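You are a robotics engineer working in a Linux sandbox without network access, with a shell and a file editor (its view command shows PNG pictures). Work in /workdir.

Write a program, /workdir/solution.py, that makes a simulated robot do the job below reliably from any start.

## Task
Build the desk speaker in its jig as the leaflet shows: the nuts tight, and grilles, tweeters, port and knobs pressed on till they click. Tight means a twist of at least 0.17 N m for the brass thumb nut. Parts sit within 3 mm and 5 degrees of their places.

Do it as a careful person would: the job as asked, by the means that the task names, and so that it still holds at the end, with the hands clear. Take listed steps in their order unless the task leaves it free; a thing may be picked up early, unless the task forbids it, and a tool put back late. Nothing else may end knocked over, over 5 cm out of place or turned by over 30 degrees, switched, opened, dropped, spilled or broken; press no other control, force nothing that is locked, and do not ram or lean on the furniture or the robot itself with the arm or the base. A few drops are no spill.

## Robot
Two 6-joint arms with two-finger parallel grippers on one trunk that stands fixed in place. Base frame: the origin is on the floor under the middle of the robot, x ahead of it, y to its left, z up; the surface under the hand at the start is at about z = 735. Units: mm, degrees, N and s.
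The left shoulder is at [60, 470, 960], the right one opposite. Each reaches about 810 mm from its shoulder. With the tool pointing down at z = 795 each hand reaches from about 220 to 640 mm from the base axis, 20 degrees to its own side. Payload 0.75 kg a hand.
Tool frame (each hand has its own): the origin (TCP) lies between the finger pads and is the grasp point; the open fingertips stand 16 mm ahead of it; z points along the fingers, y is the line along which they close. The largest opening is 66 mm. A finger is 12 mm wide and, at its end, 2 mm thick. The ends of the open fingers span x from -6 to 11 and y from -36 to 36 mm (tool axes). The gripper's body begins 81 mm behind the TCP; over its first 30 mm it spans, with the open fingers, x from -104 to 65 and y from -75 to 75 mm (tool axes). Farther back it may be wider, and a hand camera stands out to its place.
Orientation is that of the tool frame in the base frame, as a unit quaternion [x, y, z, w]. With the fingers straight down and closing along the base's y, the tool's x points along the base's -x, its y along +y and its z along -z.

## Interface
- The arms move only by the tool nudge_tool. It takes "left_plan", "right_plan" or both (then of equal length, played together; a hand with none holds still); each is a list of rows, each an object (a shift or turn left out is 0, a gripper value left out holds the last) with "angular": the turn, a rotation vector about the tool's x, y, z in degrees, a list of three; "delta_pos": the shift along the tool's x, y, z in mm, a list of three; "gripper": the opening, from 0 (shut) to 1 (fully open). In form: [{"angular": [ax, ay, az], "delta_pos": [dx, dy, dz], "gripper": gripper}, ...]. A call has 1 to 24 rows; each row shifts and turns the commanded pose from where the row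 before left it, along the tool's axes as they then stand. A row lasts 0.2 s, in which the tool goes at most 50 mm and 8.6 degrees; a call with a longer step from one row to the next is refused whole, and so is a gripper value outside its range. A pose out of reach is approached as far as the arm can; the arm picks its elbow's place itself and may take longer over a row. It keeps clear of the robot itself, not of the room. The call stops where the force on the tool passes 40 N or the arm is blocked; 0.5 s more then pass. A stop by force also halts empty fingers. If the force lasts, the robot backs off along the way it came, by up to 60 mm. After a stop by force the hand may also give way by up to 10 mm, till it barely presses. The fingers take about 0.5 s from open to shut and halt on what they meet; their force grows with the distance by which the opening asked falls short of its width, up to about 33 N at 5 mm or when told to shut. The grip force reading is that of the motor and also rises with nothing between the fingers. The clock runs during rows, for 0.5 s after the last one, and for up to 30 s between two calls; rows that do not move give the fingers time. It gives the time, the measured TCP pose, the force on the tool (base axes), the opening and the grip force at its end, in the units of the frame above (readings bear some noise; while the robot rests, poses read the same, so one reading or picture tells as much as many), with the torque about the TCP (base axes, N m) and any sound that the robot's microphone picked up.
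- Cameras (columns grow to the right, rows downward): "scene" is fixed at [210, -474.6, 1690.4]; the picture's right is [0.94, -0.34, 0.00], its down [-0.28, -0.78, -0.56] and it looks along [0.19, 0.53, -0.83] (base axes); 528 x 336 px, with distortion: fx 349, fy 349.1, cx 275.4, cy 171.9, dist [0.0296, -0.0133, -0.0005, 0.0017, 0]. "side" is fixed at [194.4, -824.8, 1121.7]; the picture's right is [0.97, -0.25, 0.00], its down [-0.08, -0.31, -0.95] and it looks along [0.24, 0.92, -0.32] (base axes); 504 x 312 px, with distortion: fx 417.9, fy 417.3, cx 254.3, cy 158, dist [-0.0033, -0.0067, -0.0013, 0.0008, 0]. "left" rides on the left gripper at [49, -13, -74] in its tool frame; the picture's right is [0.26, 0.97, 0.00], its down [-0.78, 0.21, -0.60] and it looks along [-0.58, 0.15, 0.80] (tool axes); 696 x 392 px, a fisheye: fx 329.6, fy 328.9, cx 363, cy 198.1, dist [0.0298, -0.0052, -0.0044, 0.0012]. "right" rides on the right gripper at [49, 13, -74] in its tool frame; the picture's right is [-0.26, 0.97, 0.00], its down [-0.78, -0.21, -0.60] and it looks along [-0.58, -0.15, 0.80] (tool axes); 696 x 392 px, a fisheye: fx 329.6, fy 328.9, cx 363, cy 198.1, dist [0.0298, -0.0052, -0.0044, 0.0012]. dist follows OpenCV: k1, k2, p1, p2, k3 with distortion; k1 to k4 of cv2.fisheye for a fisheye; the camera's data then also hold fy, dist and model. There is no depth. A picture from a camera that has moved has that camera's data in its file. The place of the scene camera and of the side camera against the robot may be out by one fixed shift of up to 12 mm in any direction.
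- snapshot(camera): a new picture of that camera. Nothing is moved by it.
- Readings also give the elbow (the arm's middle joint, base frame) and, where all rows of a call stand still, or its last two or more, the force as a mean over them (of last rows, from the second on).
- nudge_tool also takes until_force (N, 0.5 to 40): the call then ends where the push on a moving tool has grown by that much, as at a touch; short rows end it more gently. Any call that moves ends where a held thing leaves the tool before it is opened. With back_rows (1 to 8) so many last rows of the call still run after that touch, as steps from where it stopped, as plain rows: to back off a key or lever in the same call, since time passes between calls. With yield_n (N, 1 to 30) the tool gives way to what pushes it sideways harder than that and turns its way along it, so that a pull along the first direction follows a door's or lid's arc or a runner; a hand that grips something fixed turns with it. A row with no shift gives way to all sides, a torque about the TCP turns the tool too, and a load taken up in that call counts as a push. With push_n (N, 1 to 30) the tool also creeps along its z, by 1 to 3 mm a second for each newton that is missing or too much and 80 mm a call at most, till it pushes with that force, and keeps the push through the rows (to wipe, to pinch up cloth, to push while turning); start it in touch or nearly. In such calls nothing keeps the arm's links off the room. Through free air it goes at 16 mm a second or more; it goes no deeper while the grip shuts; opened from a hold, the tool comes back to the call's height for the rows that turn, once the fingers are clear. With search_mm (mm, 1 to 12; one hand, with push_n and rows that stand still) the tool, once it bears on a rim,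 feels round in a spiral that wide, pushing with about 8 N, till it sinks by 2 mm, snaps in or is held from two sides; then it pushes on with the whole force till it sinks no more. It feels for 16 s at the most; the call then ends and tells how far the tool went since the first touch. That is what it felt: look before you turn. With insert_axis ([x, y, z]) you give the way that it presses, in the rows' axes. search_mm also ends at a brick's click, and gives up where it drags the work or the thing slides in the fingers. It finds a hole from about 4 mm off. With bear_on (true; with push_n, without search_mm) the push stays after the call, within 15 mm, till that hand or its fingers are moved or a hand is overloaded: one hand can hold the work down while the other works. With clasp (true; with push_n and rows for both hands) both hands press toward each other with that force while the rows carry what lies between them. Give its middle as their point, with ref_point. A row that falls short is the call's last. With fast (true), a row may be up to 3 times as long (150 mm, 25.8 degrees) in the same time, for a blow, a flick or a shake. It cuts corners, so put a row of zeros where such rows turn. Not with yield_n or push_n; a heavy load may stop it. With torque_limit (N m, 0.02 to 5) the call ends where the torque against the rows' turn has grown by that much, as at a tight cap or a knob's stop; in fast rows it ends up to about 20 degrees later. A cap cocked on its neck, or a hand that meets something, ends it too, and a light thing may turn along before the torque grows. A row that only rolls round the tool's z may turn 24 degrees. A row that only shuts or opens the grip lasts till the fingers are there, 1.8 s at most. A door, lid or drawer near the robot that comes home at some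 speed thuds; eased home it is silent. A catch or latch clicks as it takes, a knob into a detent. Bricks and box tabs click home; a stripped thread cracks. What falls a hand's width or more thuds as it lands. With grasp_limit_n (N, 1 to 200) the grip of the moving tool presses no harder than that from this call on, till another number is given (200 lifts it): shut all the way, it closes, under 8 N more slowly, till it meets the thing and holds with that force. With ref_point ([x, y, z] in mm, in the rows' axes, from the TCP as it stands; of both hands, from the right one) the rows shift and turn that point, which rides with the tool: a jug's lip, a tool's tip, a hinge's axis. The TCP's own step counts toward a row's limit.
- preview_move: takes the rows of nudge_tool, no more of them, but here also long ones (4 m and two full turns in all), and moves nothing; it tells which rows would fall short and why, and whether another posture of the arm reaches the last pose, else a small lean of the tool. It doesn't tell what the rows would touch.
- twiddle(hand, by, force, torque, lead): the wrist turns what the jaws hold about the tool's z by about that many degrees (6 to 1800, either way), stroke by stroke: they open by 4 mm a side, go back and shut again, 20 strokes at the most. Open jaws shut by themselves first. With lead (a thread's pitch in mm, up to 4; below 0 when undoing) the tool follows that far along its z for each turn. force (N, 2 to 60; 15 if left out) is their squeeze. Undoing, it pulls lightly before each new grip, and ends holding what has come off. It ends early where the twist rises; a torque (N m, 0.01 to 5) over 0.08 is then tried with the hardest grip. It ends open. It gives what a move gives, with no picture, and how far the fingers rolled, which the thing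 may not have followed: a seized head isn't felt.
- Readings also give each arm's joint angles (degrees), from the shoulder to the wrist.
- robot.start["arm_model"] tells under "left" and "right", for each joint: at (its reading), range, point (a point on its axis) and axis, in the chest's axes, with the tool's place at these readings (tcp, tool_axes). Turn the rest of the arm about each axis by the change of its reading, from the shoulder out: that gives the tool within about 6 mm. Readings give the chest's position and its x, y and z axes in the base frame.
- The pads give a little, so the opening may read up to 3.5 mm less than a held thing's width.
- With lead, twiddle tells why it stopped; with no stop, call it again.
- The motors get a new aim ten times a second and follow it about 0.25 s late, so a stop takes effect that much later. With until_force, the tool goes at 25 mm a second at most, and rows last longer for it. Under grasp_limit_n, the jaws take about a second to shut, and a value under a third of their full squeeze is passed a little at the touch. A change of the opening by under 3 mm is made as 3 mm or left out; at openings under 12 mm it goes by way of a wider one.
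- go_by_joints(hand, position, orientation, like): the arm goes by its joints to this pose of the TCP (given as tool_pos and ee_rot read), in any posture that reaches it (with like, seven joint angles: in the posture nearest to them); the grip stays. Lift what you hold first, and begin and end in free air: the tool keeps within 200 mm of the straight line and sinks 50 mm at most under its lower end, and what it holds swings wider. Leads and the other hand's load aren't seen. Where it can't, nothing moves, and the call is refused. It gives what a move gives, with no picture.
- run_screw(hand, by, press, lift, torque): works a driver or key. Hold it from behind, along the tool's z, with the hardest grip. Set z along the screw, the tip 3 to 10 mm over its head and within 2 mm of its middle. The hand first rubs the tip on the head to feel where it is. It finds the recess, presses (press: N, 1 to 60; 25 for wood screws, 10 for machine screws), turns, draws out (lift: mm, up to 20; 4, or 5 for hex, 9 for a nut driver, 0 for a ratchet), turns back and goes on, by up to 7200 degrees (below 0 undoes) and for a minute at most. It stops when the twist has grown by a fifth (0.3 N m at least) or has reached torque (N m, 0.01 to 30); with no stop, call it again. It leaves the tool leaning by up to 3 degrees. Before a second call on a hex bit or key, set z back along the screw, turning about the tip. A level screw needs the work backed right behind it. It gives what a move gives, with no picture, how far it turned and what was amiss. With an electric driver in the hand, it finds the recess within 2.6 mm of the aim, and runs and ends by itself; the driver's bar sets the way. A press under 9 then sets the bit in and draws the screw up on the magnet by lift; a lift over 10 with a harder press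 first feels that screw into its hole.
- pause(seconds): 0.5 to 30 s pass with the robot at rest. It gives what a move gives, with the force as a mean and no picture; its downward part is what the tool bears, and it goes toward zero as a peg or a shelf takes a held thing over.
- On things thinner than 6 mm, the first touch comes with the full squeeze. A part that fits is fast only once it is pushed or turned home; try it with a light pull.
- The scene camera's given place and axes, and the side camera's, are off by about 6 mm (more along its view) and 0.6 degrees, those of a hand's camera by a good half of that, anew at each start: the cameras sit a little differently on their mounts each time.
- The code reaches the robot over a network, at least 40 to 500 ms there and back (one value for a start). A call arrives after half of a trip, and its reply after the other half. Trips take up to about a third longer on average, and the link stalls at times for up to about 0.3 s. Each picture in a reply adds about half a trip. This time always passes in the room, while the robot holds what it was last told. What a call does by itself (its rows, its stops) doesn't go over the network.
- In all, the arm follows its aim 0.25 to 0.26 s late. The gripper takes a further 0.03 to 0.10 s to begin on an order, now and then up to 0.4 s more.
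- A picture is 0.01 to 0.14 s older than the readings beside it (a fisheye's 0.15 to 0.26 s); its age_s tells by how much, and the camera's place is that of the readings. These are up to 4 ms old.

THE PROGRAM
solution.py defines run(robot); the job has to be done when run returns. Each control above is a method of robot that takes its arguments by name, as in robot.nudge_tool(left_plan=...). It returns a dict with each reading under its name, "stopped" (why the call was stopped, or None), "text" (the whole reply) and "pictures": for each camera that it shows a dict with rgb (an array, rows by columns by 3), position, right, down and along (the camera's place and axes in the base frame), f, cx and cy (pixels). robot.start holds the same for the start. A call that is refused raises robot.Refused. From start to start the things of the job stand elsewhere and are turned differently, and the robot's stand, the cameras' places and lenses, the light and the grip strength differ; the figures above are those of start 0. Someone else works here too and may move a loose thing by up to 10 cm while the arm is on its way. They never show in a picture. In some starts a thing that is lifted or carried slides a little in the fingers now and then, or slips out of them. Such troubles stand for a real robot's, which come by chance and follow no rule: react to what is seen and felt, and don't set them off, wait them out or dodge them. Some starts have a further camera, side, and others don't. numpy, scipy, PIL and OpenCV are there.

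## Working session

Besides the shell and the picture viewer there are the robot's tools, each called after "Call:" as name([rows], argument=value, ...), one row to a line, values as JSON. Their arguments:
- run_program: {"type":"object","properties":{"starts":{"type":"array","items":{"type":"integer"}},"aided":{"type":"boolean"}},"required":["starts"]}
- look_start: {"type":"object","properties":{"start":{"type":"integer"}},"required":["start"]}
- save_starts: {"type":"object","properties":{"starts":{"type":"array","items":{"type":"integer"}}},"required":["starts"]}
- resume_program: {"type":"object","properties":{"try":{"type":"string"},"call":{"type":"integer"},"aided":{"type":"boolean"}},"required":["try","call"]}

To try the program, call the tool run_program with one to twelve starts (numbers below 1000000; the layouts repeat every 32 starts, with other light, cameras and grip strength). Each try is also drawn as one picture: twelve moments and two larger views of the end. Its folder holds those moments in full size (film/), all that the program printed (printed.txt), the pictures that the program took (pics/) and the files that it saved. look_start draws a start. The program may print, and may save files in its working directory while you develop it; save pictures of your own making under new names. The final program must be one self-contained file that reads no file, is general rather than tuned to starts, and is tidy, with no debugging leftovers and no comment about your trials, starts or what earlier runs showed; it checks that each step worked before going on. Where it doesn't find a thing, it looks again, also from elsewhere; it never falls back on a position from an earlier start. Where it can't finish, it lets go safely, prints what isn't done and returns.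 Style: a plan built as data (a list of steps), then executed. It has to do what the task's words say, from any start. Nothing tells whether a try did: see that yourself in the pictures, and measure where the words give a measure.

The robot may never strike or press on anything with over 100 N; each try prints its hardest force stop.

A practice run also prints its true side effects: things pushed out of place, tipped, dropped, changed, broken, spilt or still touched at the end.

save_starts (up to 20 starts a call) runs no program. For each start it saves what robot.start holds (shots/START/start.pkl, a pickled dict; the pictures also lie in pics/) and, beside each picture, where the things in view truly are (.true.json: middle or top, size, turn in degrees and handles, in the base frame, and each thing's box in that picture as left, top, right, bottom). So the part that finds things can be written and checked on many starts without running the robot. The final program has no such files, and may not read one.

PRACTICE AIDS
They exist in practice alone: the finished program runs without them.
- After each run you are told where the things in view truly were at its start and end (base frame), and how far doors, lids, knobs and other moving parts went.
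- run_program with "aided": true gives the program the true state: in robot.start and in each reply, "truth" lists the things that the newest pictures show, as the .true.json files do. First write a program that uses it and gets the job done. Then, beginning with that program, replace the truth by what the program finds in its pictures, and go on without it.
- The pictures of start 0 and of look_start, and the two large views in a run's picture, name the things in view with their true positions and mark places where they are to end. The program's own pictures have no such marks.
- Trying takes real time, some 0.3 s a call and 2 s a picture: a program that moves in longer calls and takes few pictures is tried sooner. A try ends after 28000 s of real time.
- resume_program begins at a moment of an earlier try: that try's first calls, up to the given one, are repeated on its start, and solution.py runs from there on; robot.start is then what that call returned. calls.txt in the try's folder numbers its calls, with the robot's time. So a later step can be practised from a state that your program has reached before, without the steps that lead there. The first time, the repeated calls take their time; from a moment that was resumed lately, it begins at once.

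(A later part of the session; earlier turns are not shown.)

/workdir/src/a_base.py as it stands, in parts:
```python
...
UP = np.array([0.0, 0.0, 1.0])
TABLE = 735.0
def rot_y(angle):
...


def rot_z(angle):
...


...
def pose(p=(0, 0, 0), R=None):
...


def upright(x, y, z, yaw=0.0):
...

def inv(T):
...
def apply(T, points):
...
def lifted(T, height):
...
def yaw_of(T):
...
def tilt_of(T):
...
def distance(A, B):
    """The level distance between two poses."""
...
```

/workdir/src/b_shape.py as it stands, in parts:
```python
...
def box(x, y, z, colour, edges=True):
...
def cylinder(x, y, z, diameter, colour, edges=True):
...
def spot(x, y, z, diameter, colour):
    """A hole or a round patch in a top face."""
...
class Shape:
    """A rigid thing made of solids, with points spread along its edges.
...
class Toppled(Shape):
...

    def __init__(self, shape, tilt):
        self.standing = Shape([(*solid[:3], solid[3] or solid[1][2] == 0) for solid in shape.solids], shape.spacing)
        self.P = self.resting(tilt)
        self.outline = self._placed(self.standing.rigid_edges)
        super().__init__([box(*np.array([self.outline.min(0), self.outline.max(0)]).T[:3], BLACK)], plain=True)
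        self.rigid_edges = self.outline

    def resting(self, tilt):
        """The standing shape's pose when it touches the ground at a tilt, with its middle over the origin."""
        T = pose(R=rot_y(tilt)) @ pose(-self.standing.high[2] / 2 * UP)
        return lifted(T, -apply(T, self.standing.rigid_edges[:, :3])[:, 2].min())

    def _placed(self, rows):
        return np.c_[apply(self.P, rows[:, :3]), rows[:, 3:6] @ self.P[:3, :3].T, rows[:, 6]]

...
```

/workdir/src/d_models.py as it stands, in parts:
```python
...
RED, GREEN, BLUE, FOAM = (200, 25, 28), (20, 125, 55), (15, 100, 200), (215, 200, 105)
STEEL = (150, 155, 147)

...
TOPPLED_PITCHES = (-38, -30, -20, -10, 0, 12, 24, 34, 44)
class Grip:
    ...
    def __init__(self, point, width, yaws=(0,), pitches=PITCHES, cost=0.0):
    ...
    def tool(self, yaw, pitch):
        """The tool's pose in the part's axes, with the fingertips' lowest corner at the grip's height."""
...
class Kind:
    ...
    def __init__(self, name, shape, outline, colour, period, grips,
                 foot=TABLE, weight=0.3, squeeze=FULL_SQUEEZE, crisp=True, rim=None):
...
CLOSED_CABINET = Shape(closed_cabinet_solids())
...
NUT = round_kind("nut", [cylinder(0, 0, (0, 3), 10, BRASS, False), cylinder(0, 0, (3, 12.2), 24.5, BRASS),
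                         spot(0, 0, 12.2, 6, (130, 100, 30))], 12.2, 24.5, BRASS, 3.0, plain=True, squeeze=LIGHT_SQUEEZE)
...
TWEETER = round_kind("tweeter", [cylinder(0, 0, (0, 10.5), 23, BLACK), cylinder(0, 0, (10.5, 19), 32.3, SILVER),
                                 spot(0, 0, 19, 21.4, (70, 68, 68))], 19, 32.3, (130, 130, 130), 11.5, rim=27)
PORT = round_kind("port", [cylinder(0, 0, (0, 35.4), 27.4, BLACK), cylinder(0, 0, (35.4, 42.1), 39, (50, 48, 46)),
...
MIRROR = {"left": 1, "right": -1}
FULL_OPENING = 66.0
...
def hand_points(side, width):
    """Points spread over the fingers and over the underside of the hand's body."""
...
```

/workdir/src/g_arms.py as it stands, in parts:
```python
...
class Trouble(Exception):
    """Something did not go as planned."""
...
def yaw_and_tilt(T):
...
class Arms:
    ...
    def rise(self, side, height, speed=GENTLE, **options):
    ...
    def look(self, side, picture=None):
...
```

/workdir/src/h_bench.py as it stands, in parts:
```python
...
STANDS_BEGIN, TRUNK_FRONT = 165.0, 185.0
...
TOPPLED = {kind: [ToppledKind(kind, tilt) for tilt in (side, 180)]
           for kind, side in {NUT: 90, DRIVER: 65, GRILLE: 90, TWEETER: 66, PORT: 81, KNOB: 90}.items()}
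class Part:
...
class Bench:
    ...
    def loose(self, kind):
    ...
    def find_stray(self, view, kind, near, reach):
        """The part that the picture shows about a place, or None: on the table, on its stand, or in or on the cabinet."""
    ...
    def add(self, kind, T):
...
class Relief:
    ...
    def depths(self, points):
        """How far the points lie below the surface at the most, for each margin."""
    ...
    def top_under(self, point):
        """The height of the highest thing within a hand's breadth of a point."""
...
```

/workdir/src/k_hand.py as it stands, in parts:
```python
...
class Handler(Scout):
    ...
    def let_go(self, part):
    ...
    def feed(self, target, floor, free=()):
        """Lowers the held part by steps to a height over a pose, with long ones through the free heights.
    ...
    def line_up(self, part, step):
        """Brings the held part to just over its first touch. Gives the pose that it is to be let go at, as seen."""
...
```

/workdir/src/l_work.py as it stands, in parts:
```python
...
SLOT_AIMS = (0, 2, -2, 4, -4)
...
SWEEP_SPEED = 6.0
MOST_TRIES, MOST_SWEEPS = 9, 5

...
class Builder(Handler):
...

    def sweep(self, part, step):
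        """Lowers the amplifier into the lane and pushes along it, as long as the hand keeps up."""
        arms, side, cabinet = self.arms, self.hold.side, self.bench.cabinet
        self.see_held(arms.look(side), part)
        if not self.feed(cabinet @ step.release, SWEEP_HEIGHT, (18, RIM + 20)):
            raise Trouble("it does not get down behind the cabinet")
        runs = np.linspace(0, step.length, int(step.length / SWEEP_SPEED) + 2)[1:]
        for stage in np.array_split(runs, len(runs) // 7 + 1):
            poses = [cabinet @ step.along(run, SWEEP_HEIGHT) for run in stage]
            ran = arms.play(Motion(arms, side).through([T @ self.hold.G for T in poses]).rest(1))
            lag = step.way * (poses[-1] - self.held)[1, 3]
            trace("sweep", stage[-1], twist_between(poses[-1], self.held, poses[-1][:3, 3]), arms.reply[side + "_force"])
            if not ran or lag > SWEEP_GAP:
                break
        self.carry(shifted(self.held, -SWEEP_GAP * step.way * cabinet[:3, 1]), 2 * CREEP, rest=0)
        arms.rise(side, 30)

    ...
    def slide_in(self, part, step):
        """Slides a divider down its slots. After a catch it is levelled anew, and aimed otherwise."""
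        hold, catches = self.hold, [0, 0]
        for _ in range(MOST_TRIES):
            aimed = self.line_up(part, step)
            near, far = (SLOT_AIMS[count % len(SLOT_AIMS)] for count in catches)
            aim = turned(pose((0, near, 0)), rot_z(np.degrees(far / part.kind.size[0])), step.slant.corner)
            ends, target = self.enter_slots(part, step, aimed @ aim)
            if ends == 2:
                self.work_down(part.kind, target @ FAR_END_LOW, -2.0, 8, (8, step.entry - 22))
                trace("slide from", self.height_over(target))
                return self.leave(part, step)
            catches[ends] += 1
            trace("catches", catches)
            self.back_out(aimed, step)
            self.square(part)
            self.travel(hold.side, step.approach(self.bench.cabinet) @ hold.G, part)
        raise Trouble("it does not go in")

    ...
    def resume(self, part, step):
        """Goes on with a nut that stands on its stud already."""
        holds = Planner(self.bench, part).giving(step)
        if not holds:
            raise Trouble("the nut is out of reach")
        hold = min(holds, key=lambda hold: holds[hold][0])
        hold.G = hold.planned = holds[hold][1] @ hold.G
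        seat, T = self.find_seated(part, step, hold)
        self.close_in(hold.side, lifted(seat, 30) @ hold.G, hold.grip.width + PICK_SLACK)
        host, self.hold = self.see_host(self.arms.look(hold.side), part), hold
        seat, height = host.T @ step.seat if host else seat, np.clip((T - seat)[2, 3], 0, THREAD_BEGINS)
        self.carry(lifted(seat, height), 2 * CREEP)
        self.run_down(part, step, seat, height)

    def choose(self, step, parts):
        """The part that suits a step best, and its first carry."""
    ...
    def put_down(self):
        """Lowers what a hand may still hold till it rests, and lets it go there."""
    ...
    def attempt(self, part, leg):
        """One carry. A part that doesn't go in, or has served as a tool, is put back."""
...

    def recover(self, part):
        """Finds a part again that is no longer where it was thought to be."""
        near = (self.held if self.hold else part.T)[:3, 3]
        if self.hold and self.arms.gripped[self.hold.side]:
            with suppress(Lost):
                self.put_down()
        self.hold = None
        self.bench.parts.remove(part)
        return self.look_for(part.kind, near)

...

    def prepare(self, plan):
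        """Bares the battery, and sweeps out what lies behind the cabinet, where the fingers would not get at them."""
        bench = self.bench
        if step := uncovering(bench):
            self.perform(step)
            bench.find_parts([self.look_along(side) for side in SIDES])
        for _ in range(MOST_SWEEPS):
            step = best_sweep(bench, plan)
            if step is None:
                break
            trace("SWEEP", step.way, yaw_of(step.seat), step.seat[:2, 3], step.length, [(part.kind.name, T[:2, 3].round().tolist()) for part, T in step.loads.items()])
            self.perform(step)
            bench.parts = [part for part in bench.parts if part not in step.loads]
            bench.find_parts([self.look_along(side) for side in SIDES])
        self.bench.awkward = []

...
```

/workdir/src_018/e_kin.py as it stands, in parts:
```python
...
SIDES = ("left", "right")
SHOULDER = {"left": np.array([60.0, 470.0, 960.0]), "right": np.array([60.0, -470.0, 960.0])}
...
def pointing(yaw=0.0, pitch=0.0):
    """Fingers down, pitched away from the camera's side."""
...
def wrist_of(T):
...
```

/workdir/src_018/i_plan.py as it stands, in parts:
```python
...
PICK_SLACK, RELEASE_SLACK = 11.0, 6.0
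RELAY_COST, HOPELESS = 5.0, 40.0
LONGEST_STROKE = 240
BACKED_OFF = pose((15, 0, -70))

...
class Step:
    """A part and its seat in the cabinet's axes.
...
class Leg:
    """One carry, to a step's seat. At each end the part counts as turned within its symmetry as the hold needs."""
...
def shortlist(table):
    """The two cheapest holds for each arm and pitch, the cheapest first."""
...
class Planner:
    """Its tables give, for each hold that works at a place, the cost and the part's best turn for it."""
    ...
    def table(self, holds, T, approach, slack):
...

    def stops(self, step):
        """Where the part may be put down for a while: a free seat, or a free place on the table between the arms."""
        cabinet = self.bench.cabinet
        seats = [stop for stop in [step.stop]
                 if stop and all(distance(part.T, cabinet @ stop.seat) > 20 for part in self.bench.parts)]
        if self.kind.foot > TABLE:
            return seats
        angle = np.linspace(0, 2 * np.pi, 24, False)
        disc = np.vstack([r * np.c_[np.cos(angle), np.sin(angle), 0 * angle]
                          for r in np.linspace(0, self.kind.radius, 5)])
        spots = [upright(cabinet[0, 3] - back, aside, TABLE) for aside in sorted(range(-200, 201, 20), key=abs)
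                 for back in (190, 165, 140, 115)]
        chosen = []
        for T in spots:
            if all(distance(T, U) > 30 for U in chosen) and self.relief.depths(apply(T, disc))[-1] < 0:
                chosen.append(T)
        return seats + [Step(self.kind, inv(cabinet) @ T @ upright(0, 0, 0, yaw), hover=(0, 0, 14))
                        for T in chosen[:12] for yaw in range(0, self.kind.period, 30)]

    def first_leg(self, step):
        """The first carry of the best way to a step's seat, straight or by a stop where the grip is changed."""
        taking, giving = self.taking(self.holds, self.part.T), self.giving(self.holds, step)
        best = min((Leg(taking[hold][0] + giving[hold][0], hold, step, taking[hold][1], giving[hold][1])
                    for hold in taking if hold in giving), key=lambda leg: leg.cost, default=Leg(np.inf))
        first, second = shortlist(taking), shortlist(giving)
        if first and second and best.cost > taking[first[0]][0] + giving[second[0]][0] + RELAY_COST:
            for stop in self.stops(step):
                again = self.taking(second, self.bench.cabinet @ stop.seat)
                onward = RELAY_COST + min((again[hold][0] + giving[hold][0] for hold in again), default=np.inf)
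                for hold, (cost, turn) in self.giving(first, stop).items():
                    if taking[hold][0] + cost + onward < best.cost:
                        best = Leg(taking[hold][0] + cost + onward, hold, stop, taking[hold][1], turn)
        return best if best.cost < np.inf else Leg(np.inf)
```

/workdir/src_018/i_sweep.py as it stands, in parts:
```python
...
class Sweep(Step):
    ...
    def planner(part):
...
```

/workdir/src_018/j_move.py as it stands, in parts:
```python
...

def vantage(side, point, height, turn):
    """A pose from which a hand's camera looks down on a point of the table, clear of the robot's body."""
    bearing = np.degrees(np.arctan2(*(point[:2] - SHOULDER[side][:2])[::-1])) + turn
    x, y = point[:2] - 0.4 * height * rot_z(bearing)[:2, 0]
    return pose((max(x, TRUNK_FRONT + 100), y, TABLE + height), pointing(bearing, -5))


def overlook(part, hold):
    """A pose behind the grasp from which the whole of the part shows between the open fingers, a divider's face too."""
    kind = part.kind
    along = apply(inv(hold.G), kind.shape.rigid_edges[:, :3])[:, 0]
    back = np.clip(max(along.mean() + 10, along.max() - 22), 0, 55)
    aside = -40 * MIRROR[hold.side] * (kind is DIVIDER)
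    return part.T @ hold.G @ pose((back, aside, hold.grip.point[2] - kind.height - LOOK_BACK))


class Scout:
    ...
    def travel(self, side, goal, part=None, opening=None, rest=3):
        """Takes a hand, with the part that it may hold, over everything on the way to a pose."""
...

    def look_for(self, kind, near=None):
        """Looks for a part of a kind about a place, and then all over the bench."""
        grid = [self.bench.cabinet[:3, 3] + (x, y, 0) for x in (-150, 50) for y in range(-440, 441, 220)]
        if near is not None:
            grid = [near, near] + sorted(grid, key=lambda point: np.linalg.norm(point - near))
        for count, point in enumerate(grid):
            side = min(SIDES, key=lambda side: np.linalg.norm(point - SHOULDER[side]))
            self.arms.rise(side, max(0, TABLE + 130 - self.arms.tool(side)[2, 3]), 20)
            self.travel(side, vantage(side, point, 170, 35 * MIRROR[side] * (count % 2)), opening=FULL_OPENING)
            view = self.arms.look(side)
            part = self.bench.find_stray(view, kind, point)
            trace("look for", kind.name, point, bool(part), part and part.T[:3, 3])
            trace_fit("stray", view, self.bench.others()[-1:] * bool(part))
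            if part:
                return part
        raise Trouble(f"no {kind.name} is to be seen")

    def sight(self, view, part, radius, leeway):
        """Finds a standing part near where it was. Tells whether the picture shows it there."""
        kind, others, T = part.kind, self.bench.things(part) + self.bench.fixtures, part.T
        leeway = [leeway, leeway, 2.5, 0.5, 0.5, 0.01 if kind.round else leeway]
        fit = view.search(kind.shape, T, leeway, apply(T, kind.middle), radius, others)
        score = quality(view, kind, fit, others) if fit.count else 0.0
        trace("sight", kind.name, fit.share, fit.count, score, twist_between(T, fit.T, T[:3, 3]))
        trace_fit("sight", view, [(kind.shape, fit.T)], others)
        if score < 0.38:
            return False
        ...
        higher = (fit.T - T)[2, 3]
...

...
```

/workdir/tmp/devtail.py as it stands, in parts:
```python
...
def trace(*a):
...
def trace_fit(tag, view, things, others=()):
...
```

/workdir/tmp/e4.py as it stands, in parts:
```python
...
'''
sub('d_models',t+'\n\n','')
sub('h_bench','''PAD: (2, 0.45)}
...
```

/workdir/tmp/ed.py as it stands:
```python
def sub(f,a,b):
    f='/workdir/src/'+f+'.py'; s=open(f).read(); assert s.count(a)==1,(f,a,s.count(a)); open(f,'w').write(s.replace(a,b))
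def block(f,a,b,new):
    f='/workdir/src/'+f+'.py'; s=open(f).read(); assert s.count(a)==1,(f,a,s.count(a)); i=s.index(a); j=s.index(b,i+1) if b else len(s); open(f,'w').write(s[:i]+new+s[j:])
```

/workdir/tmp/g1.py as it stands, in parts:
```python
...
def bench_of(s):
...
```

View /workdir/tmp/a.png

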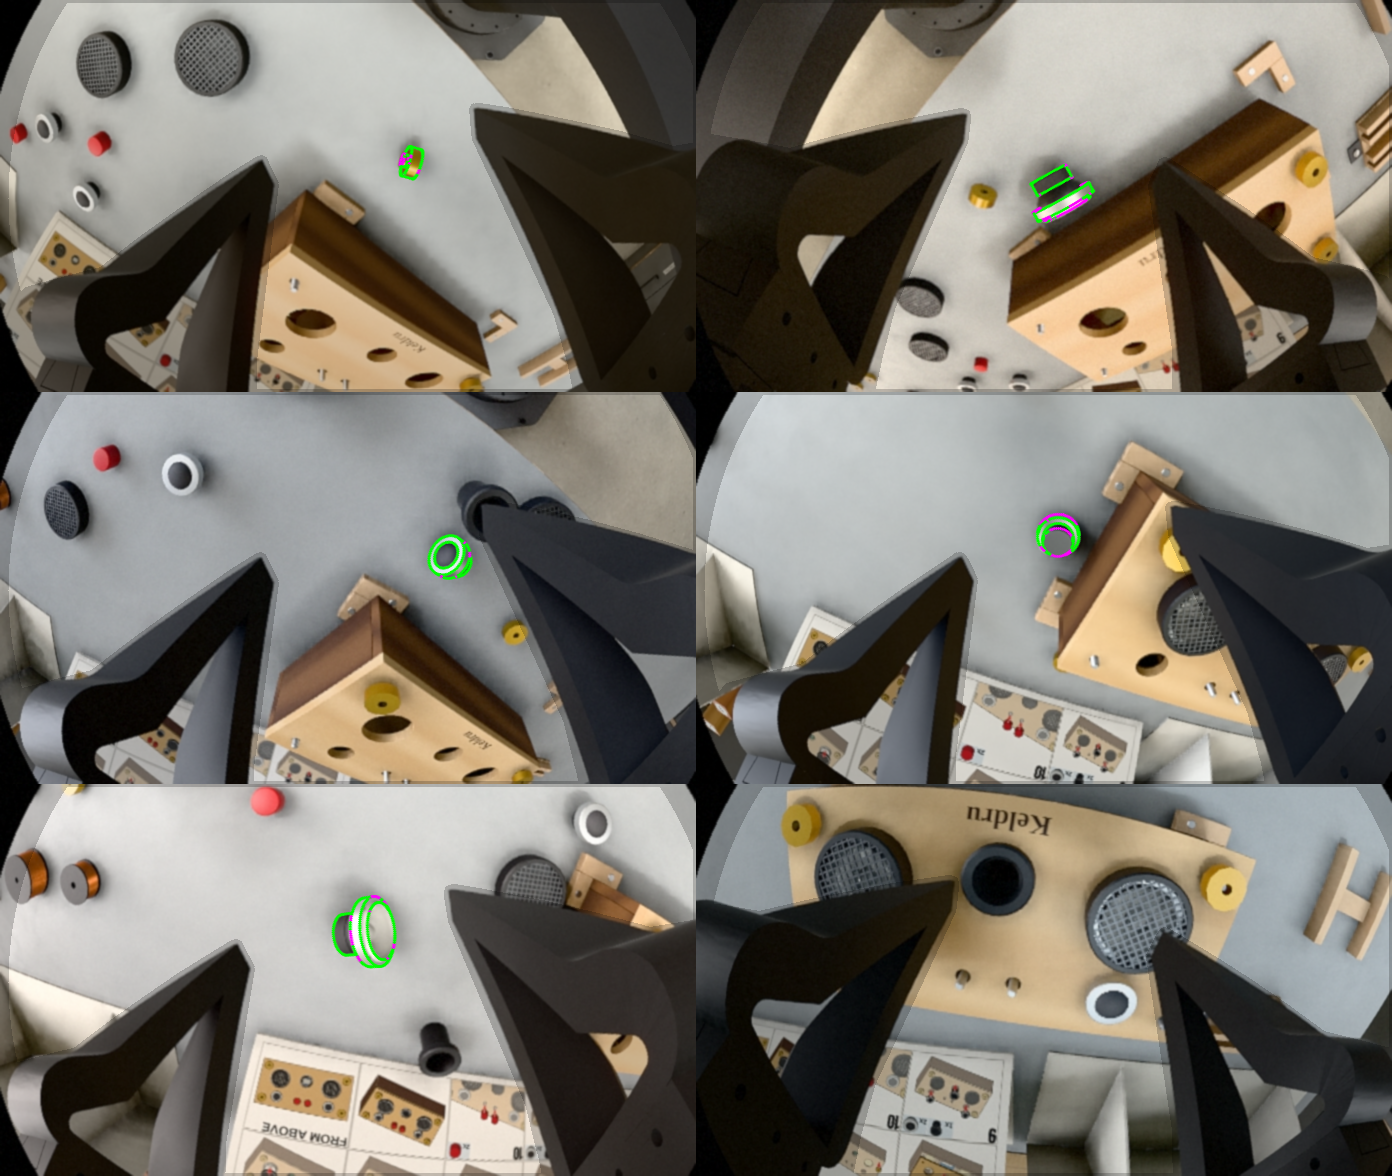

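```bash
cd /workdir/tmp; cat > e5.py <<'E'
exec(open('ed.py').read())
sub('d_models','''spot(0, 0, 19, 21.4, (70, 68, 68))], 19, 32.3''','''spot(0, 0, 19, 21.4, DOME), cylinder(0, 0, (19, 24), 8, DOME, False)],
                     19, 32.3''')
sub('d_models','STEEL = (150, 155, 147)','STEEL, DOME = (150, 155, 147), (70, 68, 68)')
block('b_shape','    def __init__(self, shape, tilt):','    def _placed(','''    def __init__(self, shape, tilt):
        self.standing = Shape([(*solid[:3], solid[3] or solid[1][2] == 0) for solid in shape.solids], shape.spacing)
        self.P = self.resting(tilt)
        edges = self._placed(self.standing.rigid_edges)
        super().__init__([box(*np.array([edges.min(0), edges.max(0)]).T[:3], (0, 0, 0))], plain=True)
        self.rigid_edges = edges

    def resting(self, tilt):
        """The standing shape's pose when it touches the ground at a tilt, with its middle over the origin."""
        T = pose(R=rot_y(tilt)) @ pose(-self.standing.high[2] / 2 * UP)
        corners = [(radius, 0, z) for _, _, z0, radius, _, z1 in self.standing.cylinders for z in (z0, z1)]
        return lifted(T, -apply(T, corners)[:, 2].min())

''')
block('j_move','def vantage(','def overlook(','''def vantage(side, point, height, turn, farthest):
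    """A pose from which a hand's camera looks down on a point, clear of the robot's body and of the stands."""
    bearing = np.degrees(np.arctan2(*(point[:2] - SHOULDER[side][:2])[::-1])) + turn
    x, y = point[:2] - 0.15 * height * rot_z(bearing)[:2, 0]
    return pose((np.clip(x, TRUNK_FRONT + 100, farthest), y, point[2] + height), pointing(bearing, -5))


''')
block('j_move','    def look_for(','    def sight(','''    def glance(self, kind, point, height, turn, reach):
        """Looks down on a point. Gives the part of a kind that shows within a reach of it, or None."""
        side, relief = min(SIDES, key=lambda side: np.linalg.norm(point - SHOULDER[side])), self.bench.relief()
        T = vantage(side, point, height, turn * MIRROR[side], relief.stands - 105)
        self.arms.rise(side, max(0, TABLE + 130 - self.arms.tool(side)[2, 3]), 20)
        self.travel(side, lifted(T, max(0, relief.top_under(T[:3, 3]) + 35 - T[2, 3])), opening=FULL_OPENING)
        view = self.arms.look(side)
        part = self.bench.find_stray(view, kind, point, reach)
        trace("look for", kind.name, point, part and (part.kind.tilt, part.T[:3, 3], yaw_of(part.T)))
        trace_fit("stray", view, [(part.kind.shape, part.T)] if part else [])
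        return part

    def look_for(self, kind, near=None):
        """Looks for a part of a kind about a place, then all over the bench, and then again from other sides."""
        grid = [self.bench.cabinet[:3, 3] + (x, y, 0) for x in (-170, -40, 90) for y in range(-440, 441, 220)]
        if near is not None:
            grid.sort(key=lambda point: np.linalg.norm(point - near))
            grid[:0] = [np.array([near[0] + x, near[1], TABLE]) for x in (0, 70, -70)]
        for count, point in enumerate(grid * 2):
            turn = 35 * ((count + count // len(grid)) % 3 - 1)
            part = self.glance(kind, point, 170, turn, 170)
            if part := part and self.glance(kind, part.T[:3, 3], 100 + part.kind.radius, turn / 2, 30 + part.kind.radius):
                self.bench.parts.append(part)
                return part
        raise Trouble(f"no {kind.name} is to be seen")

''')
block('i_plan','    def stops(self, step):','    def first_leg(','''    def free_places(self):
        """Free places on the table between the arms."""
        angle = np.linspace(0, 2 * np.pi, 24, False)
        disc = np.vstack([r * np.c_[np.cos(angle), np.sin(angle), 0 * angle] for r in np.linspace(0, self.kind.radius, 5)])
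        places = []
        for aside, back in product(sorted(range(-200, 201, 20), key=abs), (190, 165, 140, 115)):
            T = upright(self.bench.cabinet[0, 3] - back, aside, TABLE)
            if all(distance(T, U) > 30 for U in places) and self.relief.depths(apply(T, disc))[-1] < 0:
                places.append(T)
        return places

    def stops(self, step):
        """Where the part may be put down for a while: a free seat, or a free place on the table."""
        cabinet = self.bench.cabinet
        seats = [stop for stop in [step.stop]
                 if stop and all(distance(part.T, cabinet @ stop.seat) > 20 for part in self.bench.parts)]
        places = self.free_places()[:12] if self.kind.foot == TABLE else []
        return seats + [Step(self.kind, inv(cabinet) @ T @ upright(0, 0, 0, yaw), hover=(0, 0, 14))
                        for T in places for yaw in range(0, self.kind.period, 30)]

    def righting(self):
        """The carry to a free place that turns a toppled part the farthest toward its feet. It falls the rest of the way."""
        kind, taking, best = self.kind, self.taking(self.holds, self.part.T), Leg(np.inf)
        places = [T @ upright(0, 0, 0, yaw) for T in self.free_places()[::2] for yaw in range(0, 360, 30)]
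        wanted = min(kind.tilt - LEFT_TILT, TOPPLED_PITCHES[-1] - TOPPLED_PITCHES[0])
        for hold in shortlist(taking):
            room = TOPPLED_PITCHES[-1] - hold.pitch if hold.G[1, 1] > 0 else hold.pitch - TOPPLED_PITCHES[0]
            raised = kind.shape.resting(kind.tilt - min(wanted, room)) @ inv(kind.shape.P)
            so_far = taking[hold][0] + 0.4 * max(0, wanted - room)
            for T in places:
                cost = so_far + self.cost(hold, T @ raised, lifted(T @ raised, 14), RELEASE_SLACK, best.cost - so_far)
                if cost < best.cost:
                    step = Step(kind, inv(self.bench.cabinet) @ T @ raised, finish="tip_down", hover=(0, 0, 14))
                    best = Leg(cost, hold, step, taking[hold][1], pose())
        return best

''')
sub('i_plan','''        taking, giving = self.taking(self.holds, self.part.T), self.giving(self.holds, step)
''','''        if self.kind.tilt:
            return self.righting()
        taking, giving = self.taking(self.holds, self.part.T), self.giving(self.holds, step)
''')
sub('i_plan','LONGEST_STROKE = 240\n','LONGEST_STROKE, LEFT_TILT = 240, 8\n')
sub('l_work','''    def sweep(self, part, step):''','''    def tip_down(self, part, step):
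        self.feed(self.bench.cabinet @ step.seat, -2.0, (4, 40))
        self.let_go(part)

    def sweep(self, part, step):''')
sub('l_work','''        holds = Planner(self.bench, part).giving(step)
''','''        planner = Planner(self.bench, part)
        holds = planner.giving(planner.holds, step)
''')
block('l_work','    def recover(self, part):','    def prepare(','''    def recover(self, part, kind):
        """Finds a part again that is no longer where, or how, it was thought to be."""
        near = (self.held if self.hold else part.T)[:3, 3]
        if self.hold and self.arms.gripped[self.hold.side]:
            with suppress(Lost):
                self.put_down()
        self.hold = None
        self.bench.parts.remove(part)
        return self.look_for(kind, near)

    def perform(self, step):
        """Does a step, trying again with the same part where something goes wrong. Gives the part."""
        parts, self.bench.awkward = self.bench.loose(step.kind) or [self.look_for(step.kind)], []
        for _ in range(MOST_TRIES):
            part, leg = self.choose(step, parts)
            lost = part.kind is not step.kind
            try:
                if part.kind is NUT and distance(part.T, self.bench.cabinet @ step.seat) < 4:
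                    self.resume(part, step)
                    return part
                self.attempt(part, leg)
                if leg.step is step:
                    return part
            except Trouble as trouble:
                trace("LOST" if isinstance(trouble, Lost) else "TROUBLE", step.kind.name, trouble)
                lost = lost or isinstance(trouble, Lost) or self.hold
            parts = [self.recover(part, step.kind) if lost else part]
        raise Trouble(f"the {step.kind.name} could not be brought to its place")

''')
sub('l_work','MOST_TRIES, MOST_SWEEPS = 9, 5','MOST_TRIES, MOST_SWEEPS = 12, 5')
sub('l_work','''        for _ in range(MOST_TRIES):
            aimed = self.line_up(part, step)''','''        for _ in range(2 * len(SLOT_AIMS) - 1):
            aimed = self.line_up(part, step)''')
E
python e5.py; cat > g4.py <<'E'
from g1 import *
rng=np.random.default_rng(1)
for s in map(int,sys.argv[1:]):
    b=bench_of(s); b.host=CLOSED_CABINET; b.parts=[p for p in b.parts if p.kind.round]
    for kind in TOPPLED:
      for lying in TOPPLED[kind]:
        while True:
            T=upright(b.cabinet[0,3]+rng.uniform(-190,60),b.cabinet[1,3]+rng.uniform(-330,300),TABLE,rng.uniform(0,360))
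            if b.relief().depths(apply(T,lying.shape.rigid_edges[:,:3])*(1,1,0)+TABLE*UP)[1]<0: break
        p=Part(lying,T); t=time.time(); leg=Planner(b,p).first_leg(None)
        if leg.hold is None: print(s,lying.name,lying.tilt,T[:2,3].round(),'NONE'); continue
        E=b.cabinet@leg.step.seat; U=E@leg.hold.G
        print(s,lying.name,lying.tilt,(T-b.cabinet)[:2,3].round(),'cost %.1f'%leg.cost,leg.hold.side,leg.hold.pitch,'left tilt %.0f'%tilt_of(E@lying.shape.P),'at',E[:2,3].round(),'yaw %.0f'%yaw_and_tilt(U)[0],yaw_and_tilt(U)[1].round(),'tip %.1f'%(apply(U,hand_points('left',30))[:,2].min()-TABLE),'%.1fs'%(time.time()-t))
E
python g4.py 3 23 13
```

```text
3 toppled nut 90 [-183.  145.] cost 6.3 left 44 left tilt 8 at [315. 152.] yaw -90 [-0. 38.  0.] tip 1.0 0.2s
3 toppled nut 180 [-108.  167.] cost 6.8 left 44 left tilt 98 at [315. 146.] yaw -90 [-0. 38.  0.] tip 6.2 0.3s
3 toppled driver 65 [-120.  -24.] cost 6.5 left 0 left tilt 21 at [ 283. -133.] yaw -120 [ -0. -44.  -0.] tip 22.3 0.2s
3 toppled driver 180 [-180.    3.] cost 5.4 right 44 left tilt 98 at [ 282. -174.] yaw 60 [-0. 38. -0.] tip 19.2 0.4s
3 toppled grille 90 [-174.   74.] cost 8.3 right 34 left tilt 18 at [ 290. -108.] yaw 90 [-0. 38.  0.] tip 10.8 0.1s
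3 toppled grille 180 [-10. 196.] cost 5.8 left 44 left tilt 98 at [315. 107.] yaw -90 [-0. 38.  0.] tip 22.8 0.2s
3 toppled tweeter 66 [-184.   94.] cost 4.3 left -10 left tilt 12 at [ 284. -131.] yaw -120 [ -0. -44.  -0.] tip 10.0 0.1s
3 toppled tweeter 180 [ 17. 228.] cost 6.8 left 44 left tilt 98 at [315. 152.] yaw -90 [-0. 38.  0.] tip 9.3 0.3s
3 toppled port 81 [-129.  154.] cost 5.5 left 34 left tilt 9 at [282. 134.] yaw -60 [-0. 38.  0.] tip 33.2 0.2s
3 toppled port 180 [-149.  -94.] cost 5.2 left 44 left tilt 98 at [280. 138.] yaw -60 [-0. 38.  0.] tip 13.3 0.4s
3 toppled knob 90 [ -17. -217.] cost 32.0 right -10 left tilt 62 at [ 288. -164.] yaw 60 [-0. 38. -0.] tip 6.5 0.1s
3 toppled knob 180 [-189. -165.] cost 5.1 left 44 left tilt 98 at [315. 148.] yaw -90 [-0. 38.  0.] tip 4.0 0.4s
23 toppled nut 90 [-164.   69.] cost 19.5 left 0 left tilt 52 at [236. 207.] yaw -60 [-0. 38. -0.] tip 5.2 0.1s
23 toppled nut 180 [-105.   13.] cost 5.2 right 44 left tilt 98 at [ 237. -165.] yaw 60 [-0. 38. -0.] tip 6.2 0.5s
23 toppled driver 65 [-43. 199.] cost 5.0 left -10 left tilt 11 at [225. -49.] yaw -150 [ -0. -44.  -0.] tip 20.8 0.1s
23 toppled driver 180 [-99. -48.] cost 5.3 right 44 left tilt 98 at [232. -94.] yaw 60 [-0. 38. -0.] tip 19.2 0.4s
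23 toppled grille 90 [-111. -133.] cost 7.5 right 44 left tilt 8 at [304. -65.] yaw 120 [-0. 38. -0.] tip 6.3 0.2s
23 toppled grille 180 [-143.  -83.] cost 6.4 left 44 left tilt 98 at [294. 126.] yaw -120 [-0. 38.  0.] tip 22.8 0.4s
23 toppled tweeter 66 [-113.  -81.] cost 13.1 left 12 left tilt 34 at [233. -84.] yaw -150 [  0. -44.   0.] tip 11.8 0.2s
23 toppled tweeter 180 [-140.  293.] cost 10.3 left -38 left tilt 98 at [230. -86.] yaw -150 [  0. -44.   0.] tip 9.3 0.2s
23 toppled port 81 [330. 154.] NONE
23 toppled port 180 [-95. -13.] cost 5.2 right 44 left tilt 98 at [230. -98.] yaw 60 [-0. 38. -0.] tip 13.3 0.4s
23 toppled knob 90 [  36. -319.] cost 8.8 right 34 left tilt 18 at [ 235. -188.] yaw 60 [-0. 38. -0.] tip 5.6 0.2s
23 toppled knob 180 [-39. 178.] cost 6.0 left 44 left tilt 98 at [236. 167.] yaw -60 [-0. 38.  0.] tip 4.0 0.3s
13 toppled nut 90 [-99. 149.] cost 27.8 left 12 left tilt 58 at [396. -60.] yaw 0 [  0. -44.   0.] tip 5.5 0.1s
13 toppled nut 180 [-118.  163.] cost 6.1 left 44 left tilt 98 at [340. 186.] yaw -90 [-0. 38.  0.] tip 6.2 0.3s
13 toppled driver 65 [-171.  277.] cost 8.3 left 0 left tilt 27 at [333. 211.] yaw -60 [-0. 38. -0.] tip 22.8 0.1s
13 toppled driver 180 [-151.   -9.] cost 5.2 right 44 left tilt 98 at [ 340. -136.] yaw 90 [-0. 38.  0.] tip 19.2 0.3s
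13 toppled grille 90 [-179. -220.] cost 5.0 left 44 left tilt 8 at [326. 185.] yaw -60 [-0. 38. -0.] tip 6.3 0.1s
13 toppled grille 180 [ 21. 261.] cost 8.7 left 44 left tilt 98 at [394. 206.] yaw -120 [-0. 38.  0.] tip 22.8 0.2s
13 toppled tweeter 66 [-118. -268.] cost 4.0 right 24 left tilt 8 at [ 408. -191.] yaw 60 [-0. 34. -0.] tip 9.5 0.1s
13 toppled tweeter 180 [ -94. -318.] cost 5.8 right 44 left tilt 98 at [ 340. -132.] yaw 90 [-0. 38.  0.] tip 9.3 0.2s
13 toppled port 81 [-136.  -69.] cost 5.8 left 34 left tilt 9 at [332. 174.] yaw -60 [-0. 38.  0.] tip 33.2 0.1s
13 toppled port 180 [-162.  -36.] cost 5.3 right 44 left tilt 98 at [ 322. -130.] yaw 30 [-0. 38.  0.] tip 13.3 0.3s
13 toppled knob 90 [542. 296.] NONE
13 toppled knob 180 [-184. -289.] cost 6.0 right 44 left tilt 98 at [ 407. -200.] yaw -0 [-0. 38.  0.] tip 4.0 0.3s
```

```bash
cd /workdir; head -75 runs/018_start55/trace.txt | grep -v -E " (places|kind|calibrate|mount|calibration|cabinet) " | cut -c1-330 | head -40; grep -h -o -E "(would meet|out of reach|can't|cannot)[^|]{0,90}" runs/01[3-8]*/trace.txt | sed -E 's/[0-9.]+/N/g' | sort | uniq -c | sort -rn | head; grep -l "robot's body" runs/01*/trace.txt
```

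```text
18 31s lacking []
18 31s LEG battery 6.89 lay_in left 8 0 [245.6 385.6 735.0] 99.90 [405.1 83.2 743.1] -87.97
21 70s sight battery 0.74 168 0.64 [-1.46 -1.20 0.97 0.11 -0.02 -0.09]
23 74s SAID nudge_tool None left hand out of reach, approached as far as the arm can: row 4 (row 4: the arm would meet the robot's body; short by 4.0 mm and 0.0 degrees)
23 74s down [-1.63 -0.02 -6.39]
24 76s LOST battery the fingers did not get hold of it
29 85s look for battery [244.1 384.6 735.6] True [244.7 386.8 737.5]
29 85s LEG battery 6.79 lay_in left -10 0 [244.7 386.8 737.5] -80.55 [405.1 83.2 743.1] -90.35
31 90s sight battery 0.74 145 0.69 [0.31 0.05 -1.42 0.00 -0.04 0.31]
33 94s SAID nudge_tool None left hand out of reach, approached as far as the arm can: row 3 (row 3: the arm would meet the robot's body; short by 4.0 mm and 0.0 degrees)
33 94s down [2.36 0.16 -10.3]
34 95s LOST battery the fingers did not get hold of it
38 102s look for battery [245.0 386.9 736.7] True [244.7 386.9 737.2]
38 102s LEG battery 9.73 lay_in left 24 0 [244.7 386.9 737.2] -80.46 [405.1 83.2 743.1] -85.82
39 106s SAID nudge_tool None left hand out of reach, approached as far as the arm can: row 11 (row 11: the arm would meet the robot's body; short by 8.0 mm and 4.0 degrees)
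39 106s TROUBLE battery the left arm was stopped on its way
39 106s LEG battery 9.73 lay_in left 24 0 [244.7 386.9 737.2] -80.46 [405.1 83.2 743.1] -85.82
41 108s SAID nudge_tool None left hand out of reach, approached as far as the arm can: row 1 (row 1: the arm would meet the robot's body; short by 4.0 mm and 1.0 degrees)
41 108s TROUBLE battery the left arm was stopped on its way
41 108s LEG battery 9.73 lay_in left 24 0 [244.7 386.9 737.2] -80.46 [405.1 83.2 743.1] -85.82
43 110s SAID nudge_tool None left hand out of reach, approached as far as the arm can: row 1 (row 1: the arm would meet the robot's body; short by 4.0 mm and 1.0 degrees)
43 110s TROUBLE battery the left arm was stopped on its way
43 110s LEG battery 9.73 lay_in left 24 0 [244.7 386.9 737.2] -80.46 [405.1 83.2 743.1] -85.82
45 112s SAID nudge_tool None left hand out of reach, approached as far as the arm can: row 1 (row 1: the arm would meet the robot's body; short by 5.0 mm and 1.0 degrees)
45 112s TROUBLE battery the left arm was stopped on its way
45 112s LEG battery 9.73 lay_in left 24 0 [244.7 386.9 737.2] -80.46 [405.1 83.2 743.1] -85.82
47 114s SAID nudge_tool None left hand out of reach, approached as far as the arm can: row 1 (row 1: the arm would meet the robot's body; short by 4.0 mm and 1.0 degrees)
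47 114s TROUBLE battery the left arm was stopped on its way
47 114s LEG battery 9.73 lay_in left 24 0 [244.7 386.9 737.2] -80.46 [405.1 83.2 743.1] -85.82
49 116s SAID nudge_tool None left hand out of reach, approached as far as the arm can: row 1 (row 1: the arm would meet the robot's body; short by 4.0 mm and 1.0 degrees)
49 116s TROUBLE battery the left arm was stopped on its way
49 116s LEG battery 9.73 lay_in left 24 0 [244.7 386.9 737.2] -80.46 [405.1 83.2 743.1] -85.82
51 118s SAID nudge_tool None left hand out of reach, approached as far as the arm can: row 1 (row 1: the arm would meet the robot's body; short by 6.0 mm and 1.0 degrees)
51 118s TROUBLE battery the left arm was stopped on its way
51 118s FAILED battery the battery could not be brought to its place
51 118s LEG amplifier 4.46 lay_in left 8 0 [309.1 63.7 735.0] -145.00 [462.1 84.2 743.1] 0.97
54 123s sight amplifier 0.79 359 0.66 [2.33 1.23 -0.16 -0.12 0.06 0.63]
56 128s down [0.53 -0.40 -0.30]
57 130s down [0.45 0.12 -0.89]
     11 out of reach
     10 out of reach, approached as far as the arm can: row N (row N: joint N at its end (N is at the shoulder
      9 out of reach, approached as far as the arm can: row N (row N: the arm would meet the robot's body; sho
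      6 out of reach, approached as far as the arm can: row N (row N: the arm can't take that pose from this p
      2 out of reach, approached as far as the arm can: row N (row N: joint N at its end (N is at the should
      1 out of reach, approached as far as the arm can: row N (row N: the arm would meet the robot's body; s
      1 out of reach, approached as far as the arm can: row N (row N: the arm is stretched; short by N mm an
      1 out of reach, approached as far as the arm can: row N (row N: the arm can't take that pose from this
runs/013_start3/trace.txt
runs/018_start55/trace.txt
```

```bash
cd /workdir/tmp; python t53.py 018_start55 20 41 | cut -c1-110; grep -h "robot's body" ../runs/013_start3/trace.txt | cut -c1-200; sed -n 1,75p ../src/e_kin.py; cat > t56.py <<'E'
from dev import *
# closest approach of the hand to the shoulder/trunk over all runs
rows=[]
for d in sorted(glob.glob('/workdir/runs/01[3-8]_start*')):
    for n,e in enumerate(x for x in pickle.load(open(d+'/log.pkl','rb')) if 'name' in x):
        r=e.get('reply',{})
        for s in SIDES:
            if s+'_plan' in e['kw'] and s+'_tool_pos' in r:
                T=pose(r[s+'_tool_pos'],Rotation.from_quat(r[s+'_ee_rot']).as_matrix())
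                rows.append((d[-11:],n+1,s,T,r[s+'_joint angles'],"robot's body" in r['text']))
pickle.dump(rows,open('poses.pkl','wb'))
for x in rows:
    if x[5]: P=apply(x[3],hand_points(x[2],40)); print(x[0],x[1],x[2],x[3][:3,3].round(),np.round(x[4]),P[P[:,0].argmin()].round(),(wrist_of(x[3])-SHOULDER[x[2]]).round())
print('ok, nearest wrists')
ok=sorted((x for x in rows if not x[5]),key=lambda x:np.linalg.norm((wrist_of(x[3])-SHOULDER[x[2]])[:2]))
seen=set()
for x in ok:
    if x[0] in seen: continue
    seen.add(x[0]); P=apply(x[3],hand_points(x[2],40)); print(x[0],x[1],x[2],x[3][:3,3].round(),np.round(x[4]),P[P[:,0].argmin()].round(),(wrist_of(x[3])-SHOULDER[x[2]]).round())
    if len(seen)>9: break
E
python t56.py
```

```text
20 nudge 21 [256 355 825] [1 0 4] 66.0 [ 37  -1   0 144 -12  41 144] None ["left joints allow a turn about the
22 nudge 9 [250 378 779] [ 1 -1  4] 48.1 [ 33   7   0 149 -17  27 145] None ["left joints allow a turn about t
23 nudge 7 [249 378 768] [-2  1  4] 48.1 [ 33  10   0 149 -18  24 146] None ["left hand out of reach, approach
24 nudge 4 [255 377 793] [ 1  1 -6] 48.1 [ 33   4   0 148 -16  30 143] None ["left joints allow a turn about t
25 nudge 6 [259 377 868] [ 0  1 -5] 48.1 [ 33 -12   0 144 -12  49 138] None ["left joints allow a turn about t
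26 go_by 0 [259 377 868] [ 0  0 -1] 48.1 [ 33 -12   0 144 -12  49 138] None []
27 nudge 12 [275 395 886] [-4  2 -3] 66.0 [ 22 -16   0 143  -4  50  60] None ["left joints allow a turn about 
28 nudge 15 [293 411 906] [-5  2 -1] 66.0 [ 18 -12   0 135  -5  60  -6] None ["left joints allow a turn about 
30 nudge 14 [254 376 829] [ 1 -2  4] 66.0 [ 35  -3   0 146 -15  43 -37] None ["left joints allow a turn about 
32 nudge 9 [251 380 779] [ 1 -1  4] 48.1 [ 34   8   0 148 -19  29 -33] None ["left joints allow a turn about t
33 nudge 7 [251 380 771] [2 0 3] 48.1 [ 34  10   0 148 -20  27 -31] None ["left hand out of reach, approached 
34 nudge 4 [251 382 796] [-2  1 -6] 48.1 [ 34   3   0 148 -17  34 -34] None ["left joints allow a turn about t
35 nudge 6 [252 386 866] [ 0  0 -5] 48.1 [ 33 -11   0 144 -13  51 -41] None ["left joints allow a turn about t
36 go_by 0 [253 386 866] [ 0  0 -2] 48.1 [ 33 -12   0 144 -13  51 -41] None []
37 nudge 14 [293 414 905] [ 0  0 -4] 66.0 [ 17 -12   0 135  -5  60  -6] None ["left joints allow a turn about 
39 nudge 15 [244 430 826] [ 1 -2  2] 66.0 [  -7  -12    0  158   33   34 -111] None ["left hand out of reach, 
40 go_by 0 [243 430 826] [-1  1 -1] 66.0 [  -7  -11    0  158   32   34 -110] None []
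41 nudge 6 [243 431 825] [ 0 -1  1] 66.0 [  -7  -11    0  158   33   34 -112] None ["left hand out of reach, a
323 636s SAID nudge_tool None left hand out of reach, approached as far as the arm can: row 6 (row 6: the arm would meet the robot's body; short by 3.0 mm and 3.0 degrees)

# ---------------------------------------------------------------------------------------------
# The arms' geometry, and what the cameras teach about where the hands truly are
# ---------------------------------------------------------------------------------------------

SIDES = ("left", "right")
SHOULDER = {"left": np.array([60.0, 470.0, 960.0]), "right": np.array([60.0, -470.0, 960.0])}
UPPER_ARM, FOREARM, HAND = np.array([59.55, 0.0, 300.0]), 300.0, 199.7
LONGEST_STRETCH, STRAIGHTEST_ELBOW, LOWEST_SHOULDER = 603.5, 26.0, 68.6
JOINT_SIGNS = {"left": np.array([-1, 1, 1, -1, 1, -1]), "right": np.ones(6)}
FINGERS_DOWN = np.diag([-1.0, 1.0, -1.0])


def pointing(yaw=0.0, pitch=0.0):
    """Fingers down, pitched away from the camera's side."""
    return rot_z(yaw) @ rot_y(-pitch) @ FINGERS_DOWN


def chain(side, q):
    """A point on each joint's axis, the axes, and the tool's pose."""
    waist = rot_z(q[0])
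    upper = waist @ rot_y(q[1])
    fore = upper @ rot_y(q[2])
    rolled = fore @ rot_z(q[3])
    bent = rolled @ rot_y(q[4])
    elbow = SHOULDER[side] + upper @ UPPER_ARM
    wrist = elbow + FOREARM * fore[:, 2]
    points = np.array([SHOULDER[side], SHOULDER[side], elbow, wrist, wrist, wrist])
    axes = np.array([UP, waist[:, 1], waist[:, 1], fore[:, 2], rolled[:, 1], bent[:, 2]])
    return points, axes, pose(wrist + HAND * bent[:, 2], bent @ rot_z(q[5]))


def wrist_of(T):
    return T[:3, 3] - HAND * T[:3, 2]


def stretch(side, T):
    return float(np.linalg.norm(wrist_of(T) - SHOULDER[side]))


def joints_of(side, T, longest=605.7):
    """The six joint angles that give the pose, or come nearest to it."""
    w = wrist_of(T) - SHOULDER[side]
    upper, crook = np.linalg.norm(UPPER_ARM), np.arctan2(UPPER_ARM[0], UPPER_ARM[2])
    cosine = (min(w @ w, longest ** 2) - upper ** 2 - FOREARM ** 2) / (2 * upper * FOREARM)
    bend = np.arccos(np.clip(cosine, -1, 1))
    lift = np.arctan2(np.hypot(w[0], w[1]), w[2]) - np.arctan2(FOREARM * np.sin(bend), upper + FOREARM * cosine)
    arm = np.degrees([np.arctan2(w[1], w[0]), lift - crook, bend + crook])
    M = (rot_z(arm[0]) @ rot_y(arm[1] + arm[2])).T @ T[:3, :3]
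    hand = np.arctan2(M[1, 2], M[0, 2]), np.arccos(np.clip(M[2, 2], -1, 1)), np.arctan2(M[2, 1], -M[2, 0])
    return np.r_[arm, np.degrees(hand)]


def jacobian(side, q, point):
    """How a point of the hand shifts (mm) and turns (degrees) for a degree of each joint."""
    points, axes, _ = chain(side, q)
    return np.vstack([np.radians(np.cross(axes, point - points)).T, axes.T])


def blended_joints(side, angles, T):
    """The joint angles that best agree with their own coarse readings and with the tool's read pose."""
    q = np.array(angles, float)[[0, 1, 3, 4, 5, 6]] * JOINT_SIGNS[side]
    tool = chain(side, q)[2]
    weights = 1 / np.array([0.06, 0.06, 0.06, 0.06, 0.06, 0.06])
    J = jacobian(side, q, tool[:3, 3]) * weights[:, None]
    return q + np.linalg.solve(J.T @ J + np.eye(6) / 0.035 ** 2, J.T @ (twist_between(tool, T, tool[:3, 3]) * weights))


def weight_torques(side, q):
    """The torque (N m) of the arm's own weight about each joint."""
    points, axes, tool = chain(side, q)
    centres = np.array([(points[1] + 2 * points[2]) / 3, (points[2] + points[3]) / 2, apply(tool, (-15, 0, -115))])
    masses = np.array([0.8, 0.75, 0.9]) * (np.array([1, 2, 5]) >= np.arange(6)[:, None])
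    arms = masses @ centres - masses.sum(1)[:, None] * points
    return 0.00981 * (arms[:, 0] * axes[:, 1] - arms[:, 1] * axes[:, 0])
/013_start3 323 left [177. 425. 904.] [ 15. -36.   0. 153.   4.  68.  33.] [114. 404. 997.] [136. -36. 143.]
018_start55 23 left [249. 378. 768.] [ 33.  10.   0. 149. -18.  24. 146.] [168. 390. 848.] [ 183. -118.    6.]
018_start55 33 left [251. 380. 771.] [ 34.  10.   0. 148. -20.  27. -31.] [170. 392. 853.] [ 184. -123.    8.]
018_start55 39 left [244. 430. 826.] [  -7.  -12.    0.  158.   33.   34. -111.] [155. 468. 891.] [164.  19.  56.]
018_start55 41 left [243. 431. 825.] [  -7.  -11.    0.  158.   33.   34. -112.] [155. 470. 889.] [164.  21.  55.]
018_start55 43 left [243. 430. 826.] [  -7.  -11.    0.  158.   33.   34. -113.] [156. 470. 889.] [164.  20.  55.]
018_start55 45 left [244. 431. 826.] [  -8.  -11.    0.  158.   34.   34. -114.] [156. 472. 889.] [164.  22.  55.]
018_start55 47 left [243. 432. 825.] [  -8.  -11.    0.  158.   34.   34. -116.] [156. 474. 888.] [164.  23.  54.]
018_start55 49 left [242. 433. 824.] [  -8.  -10.    0.  158.   34.   35. -117.] [156. 476. 887.] [164.  24.  53.]
018_start55 51 left [242. 432. 824.] [  -8.  -10.    0.  158.   34.   34. -117.] [156. 475. 887.] [164.  24.  53.]
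ok, nearest wrists
/013_start3 320 left [173. 454. 904.] [  6. -38.   0. 154.   1.  70.  -0.] [103. 433. 996.] [131. -14. 143.]
017_start12 20 left [216. 310. 853.] [ 82. -10.   0. 162. -73.  43. 139.] [100. 292. 864.] [  21. -146.   40.]
018_start55 27 left [275. 395. 886.] [ 22. -16.   0. 143.  -4.  50.  60.] [198. 434. 963.] [200. -81. 125.]
013_start23 149 right [ 310. -412.  919.] [  7. -16.   0. 136.   9.  55. -58.] [ 222. -416.  994.] [234.  29. 156.]
018_start36 933 left [289. 428. 904.] [  6. -14.   0. 137.   6.  59.  37.] [222. 478. 984.] [236. -26. 143.]
013_start16 284 left [264. 392. 907.] [ 20. -14.   0. 136.   1.  64.  -1.] [ 191.  389. 1000.] [224. -83. 146.]
016_start14 1959 left [294. 470. 907.] [ -5. -14.   0. 136.   7.  60.  42.] [217. 500. 987.] [239.  20. 145.]
014_start21 425 right [ 288. -466.  908.] [ -1. -14.   0. 136.   3.  62.  42.] [ 216. -499.  992.] [241.  -6. 147.]
018_start41 827 left [282. 468. 906.] [ -3. -13.   0. 136.   5.  63.  40.] [212. 502. 991.] [241.  14. 144.]
015_start18 89 right [ 283. -462.  907.] [  1. -13.   0. 136.   2.  64.  -0.] [ 216. -466.  999.] [243.   2. 146.]
```

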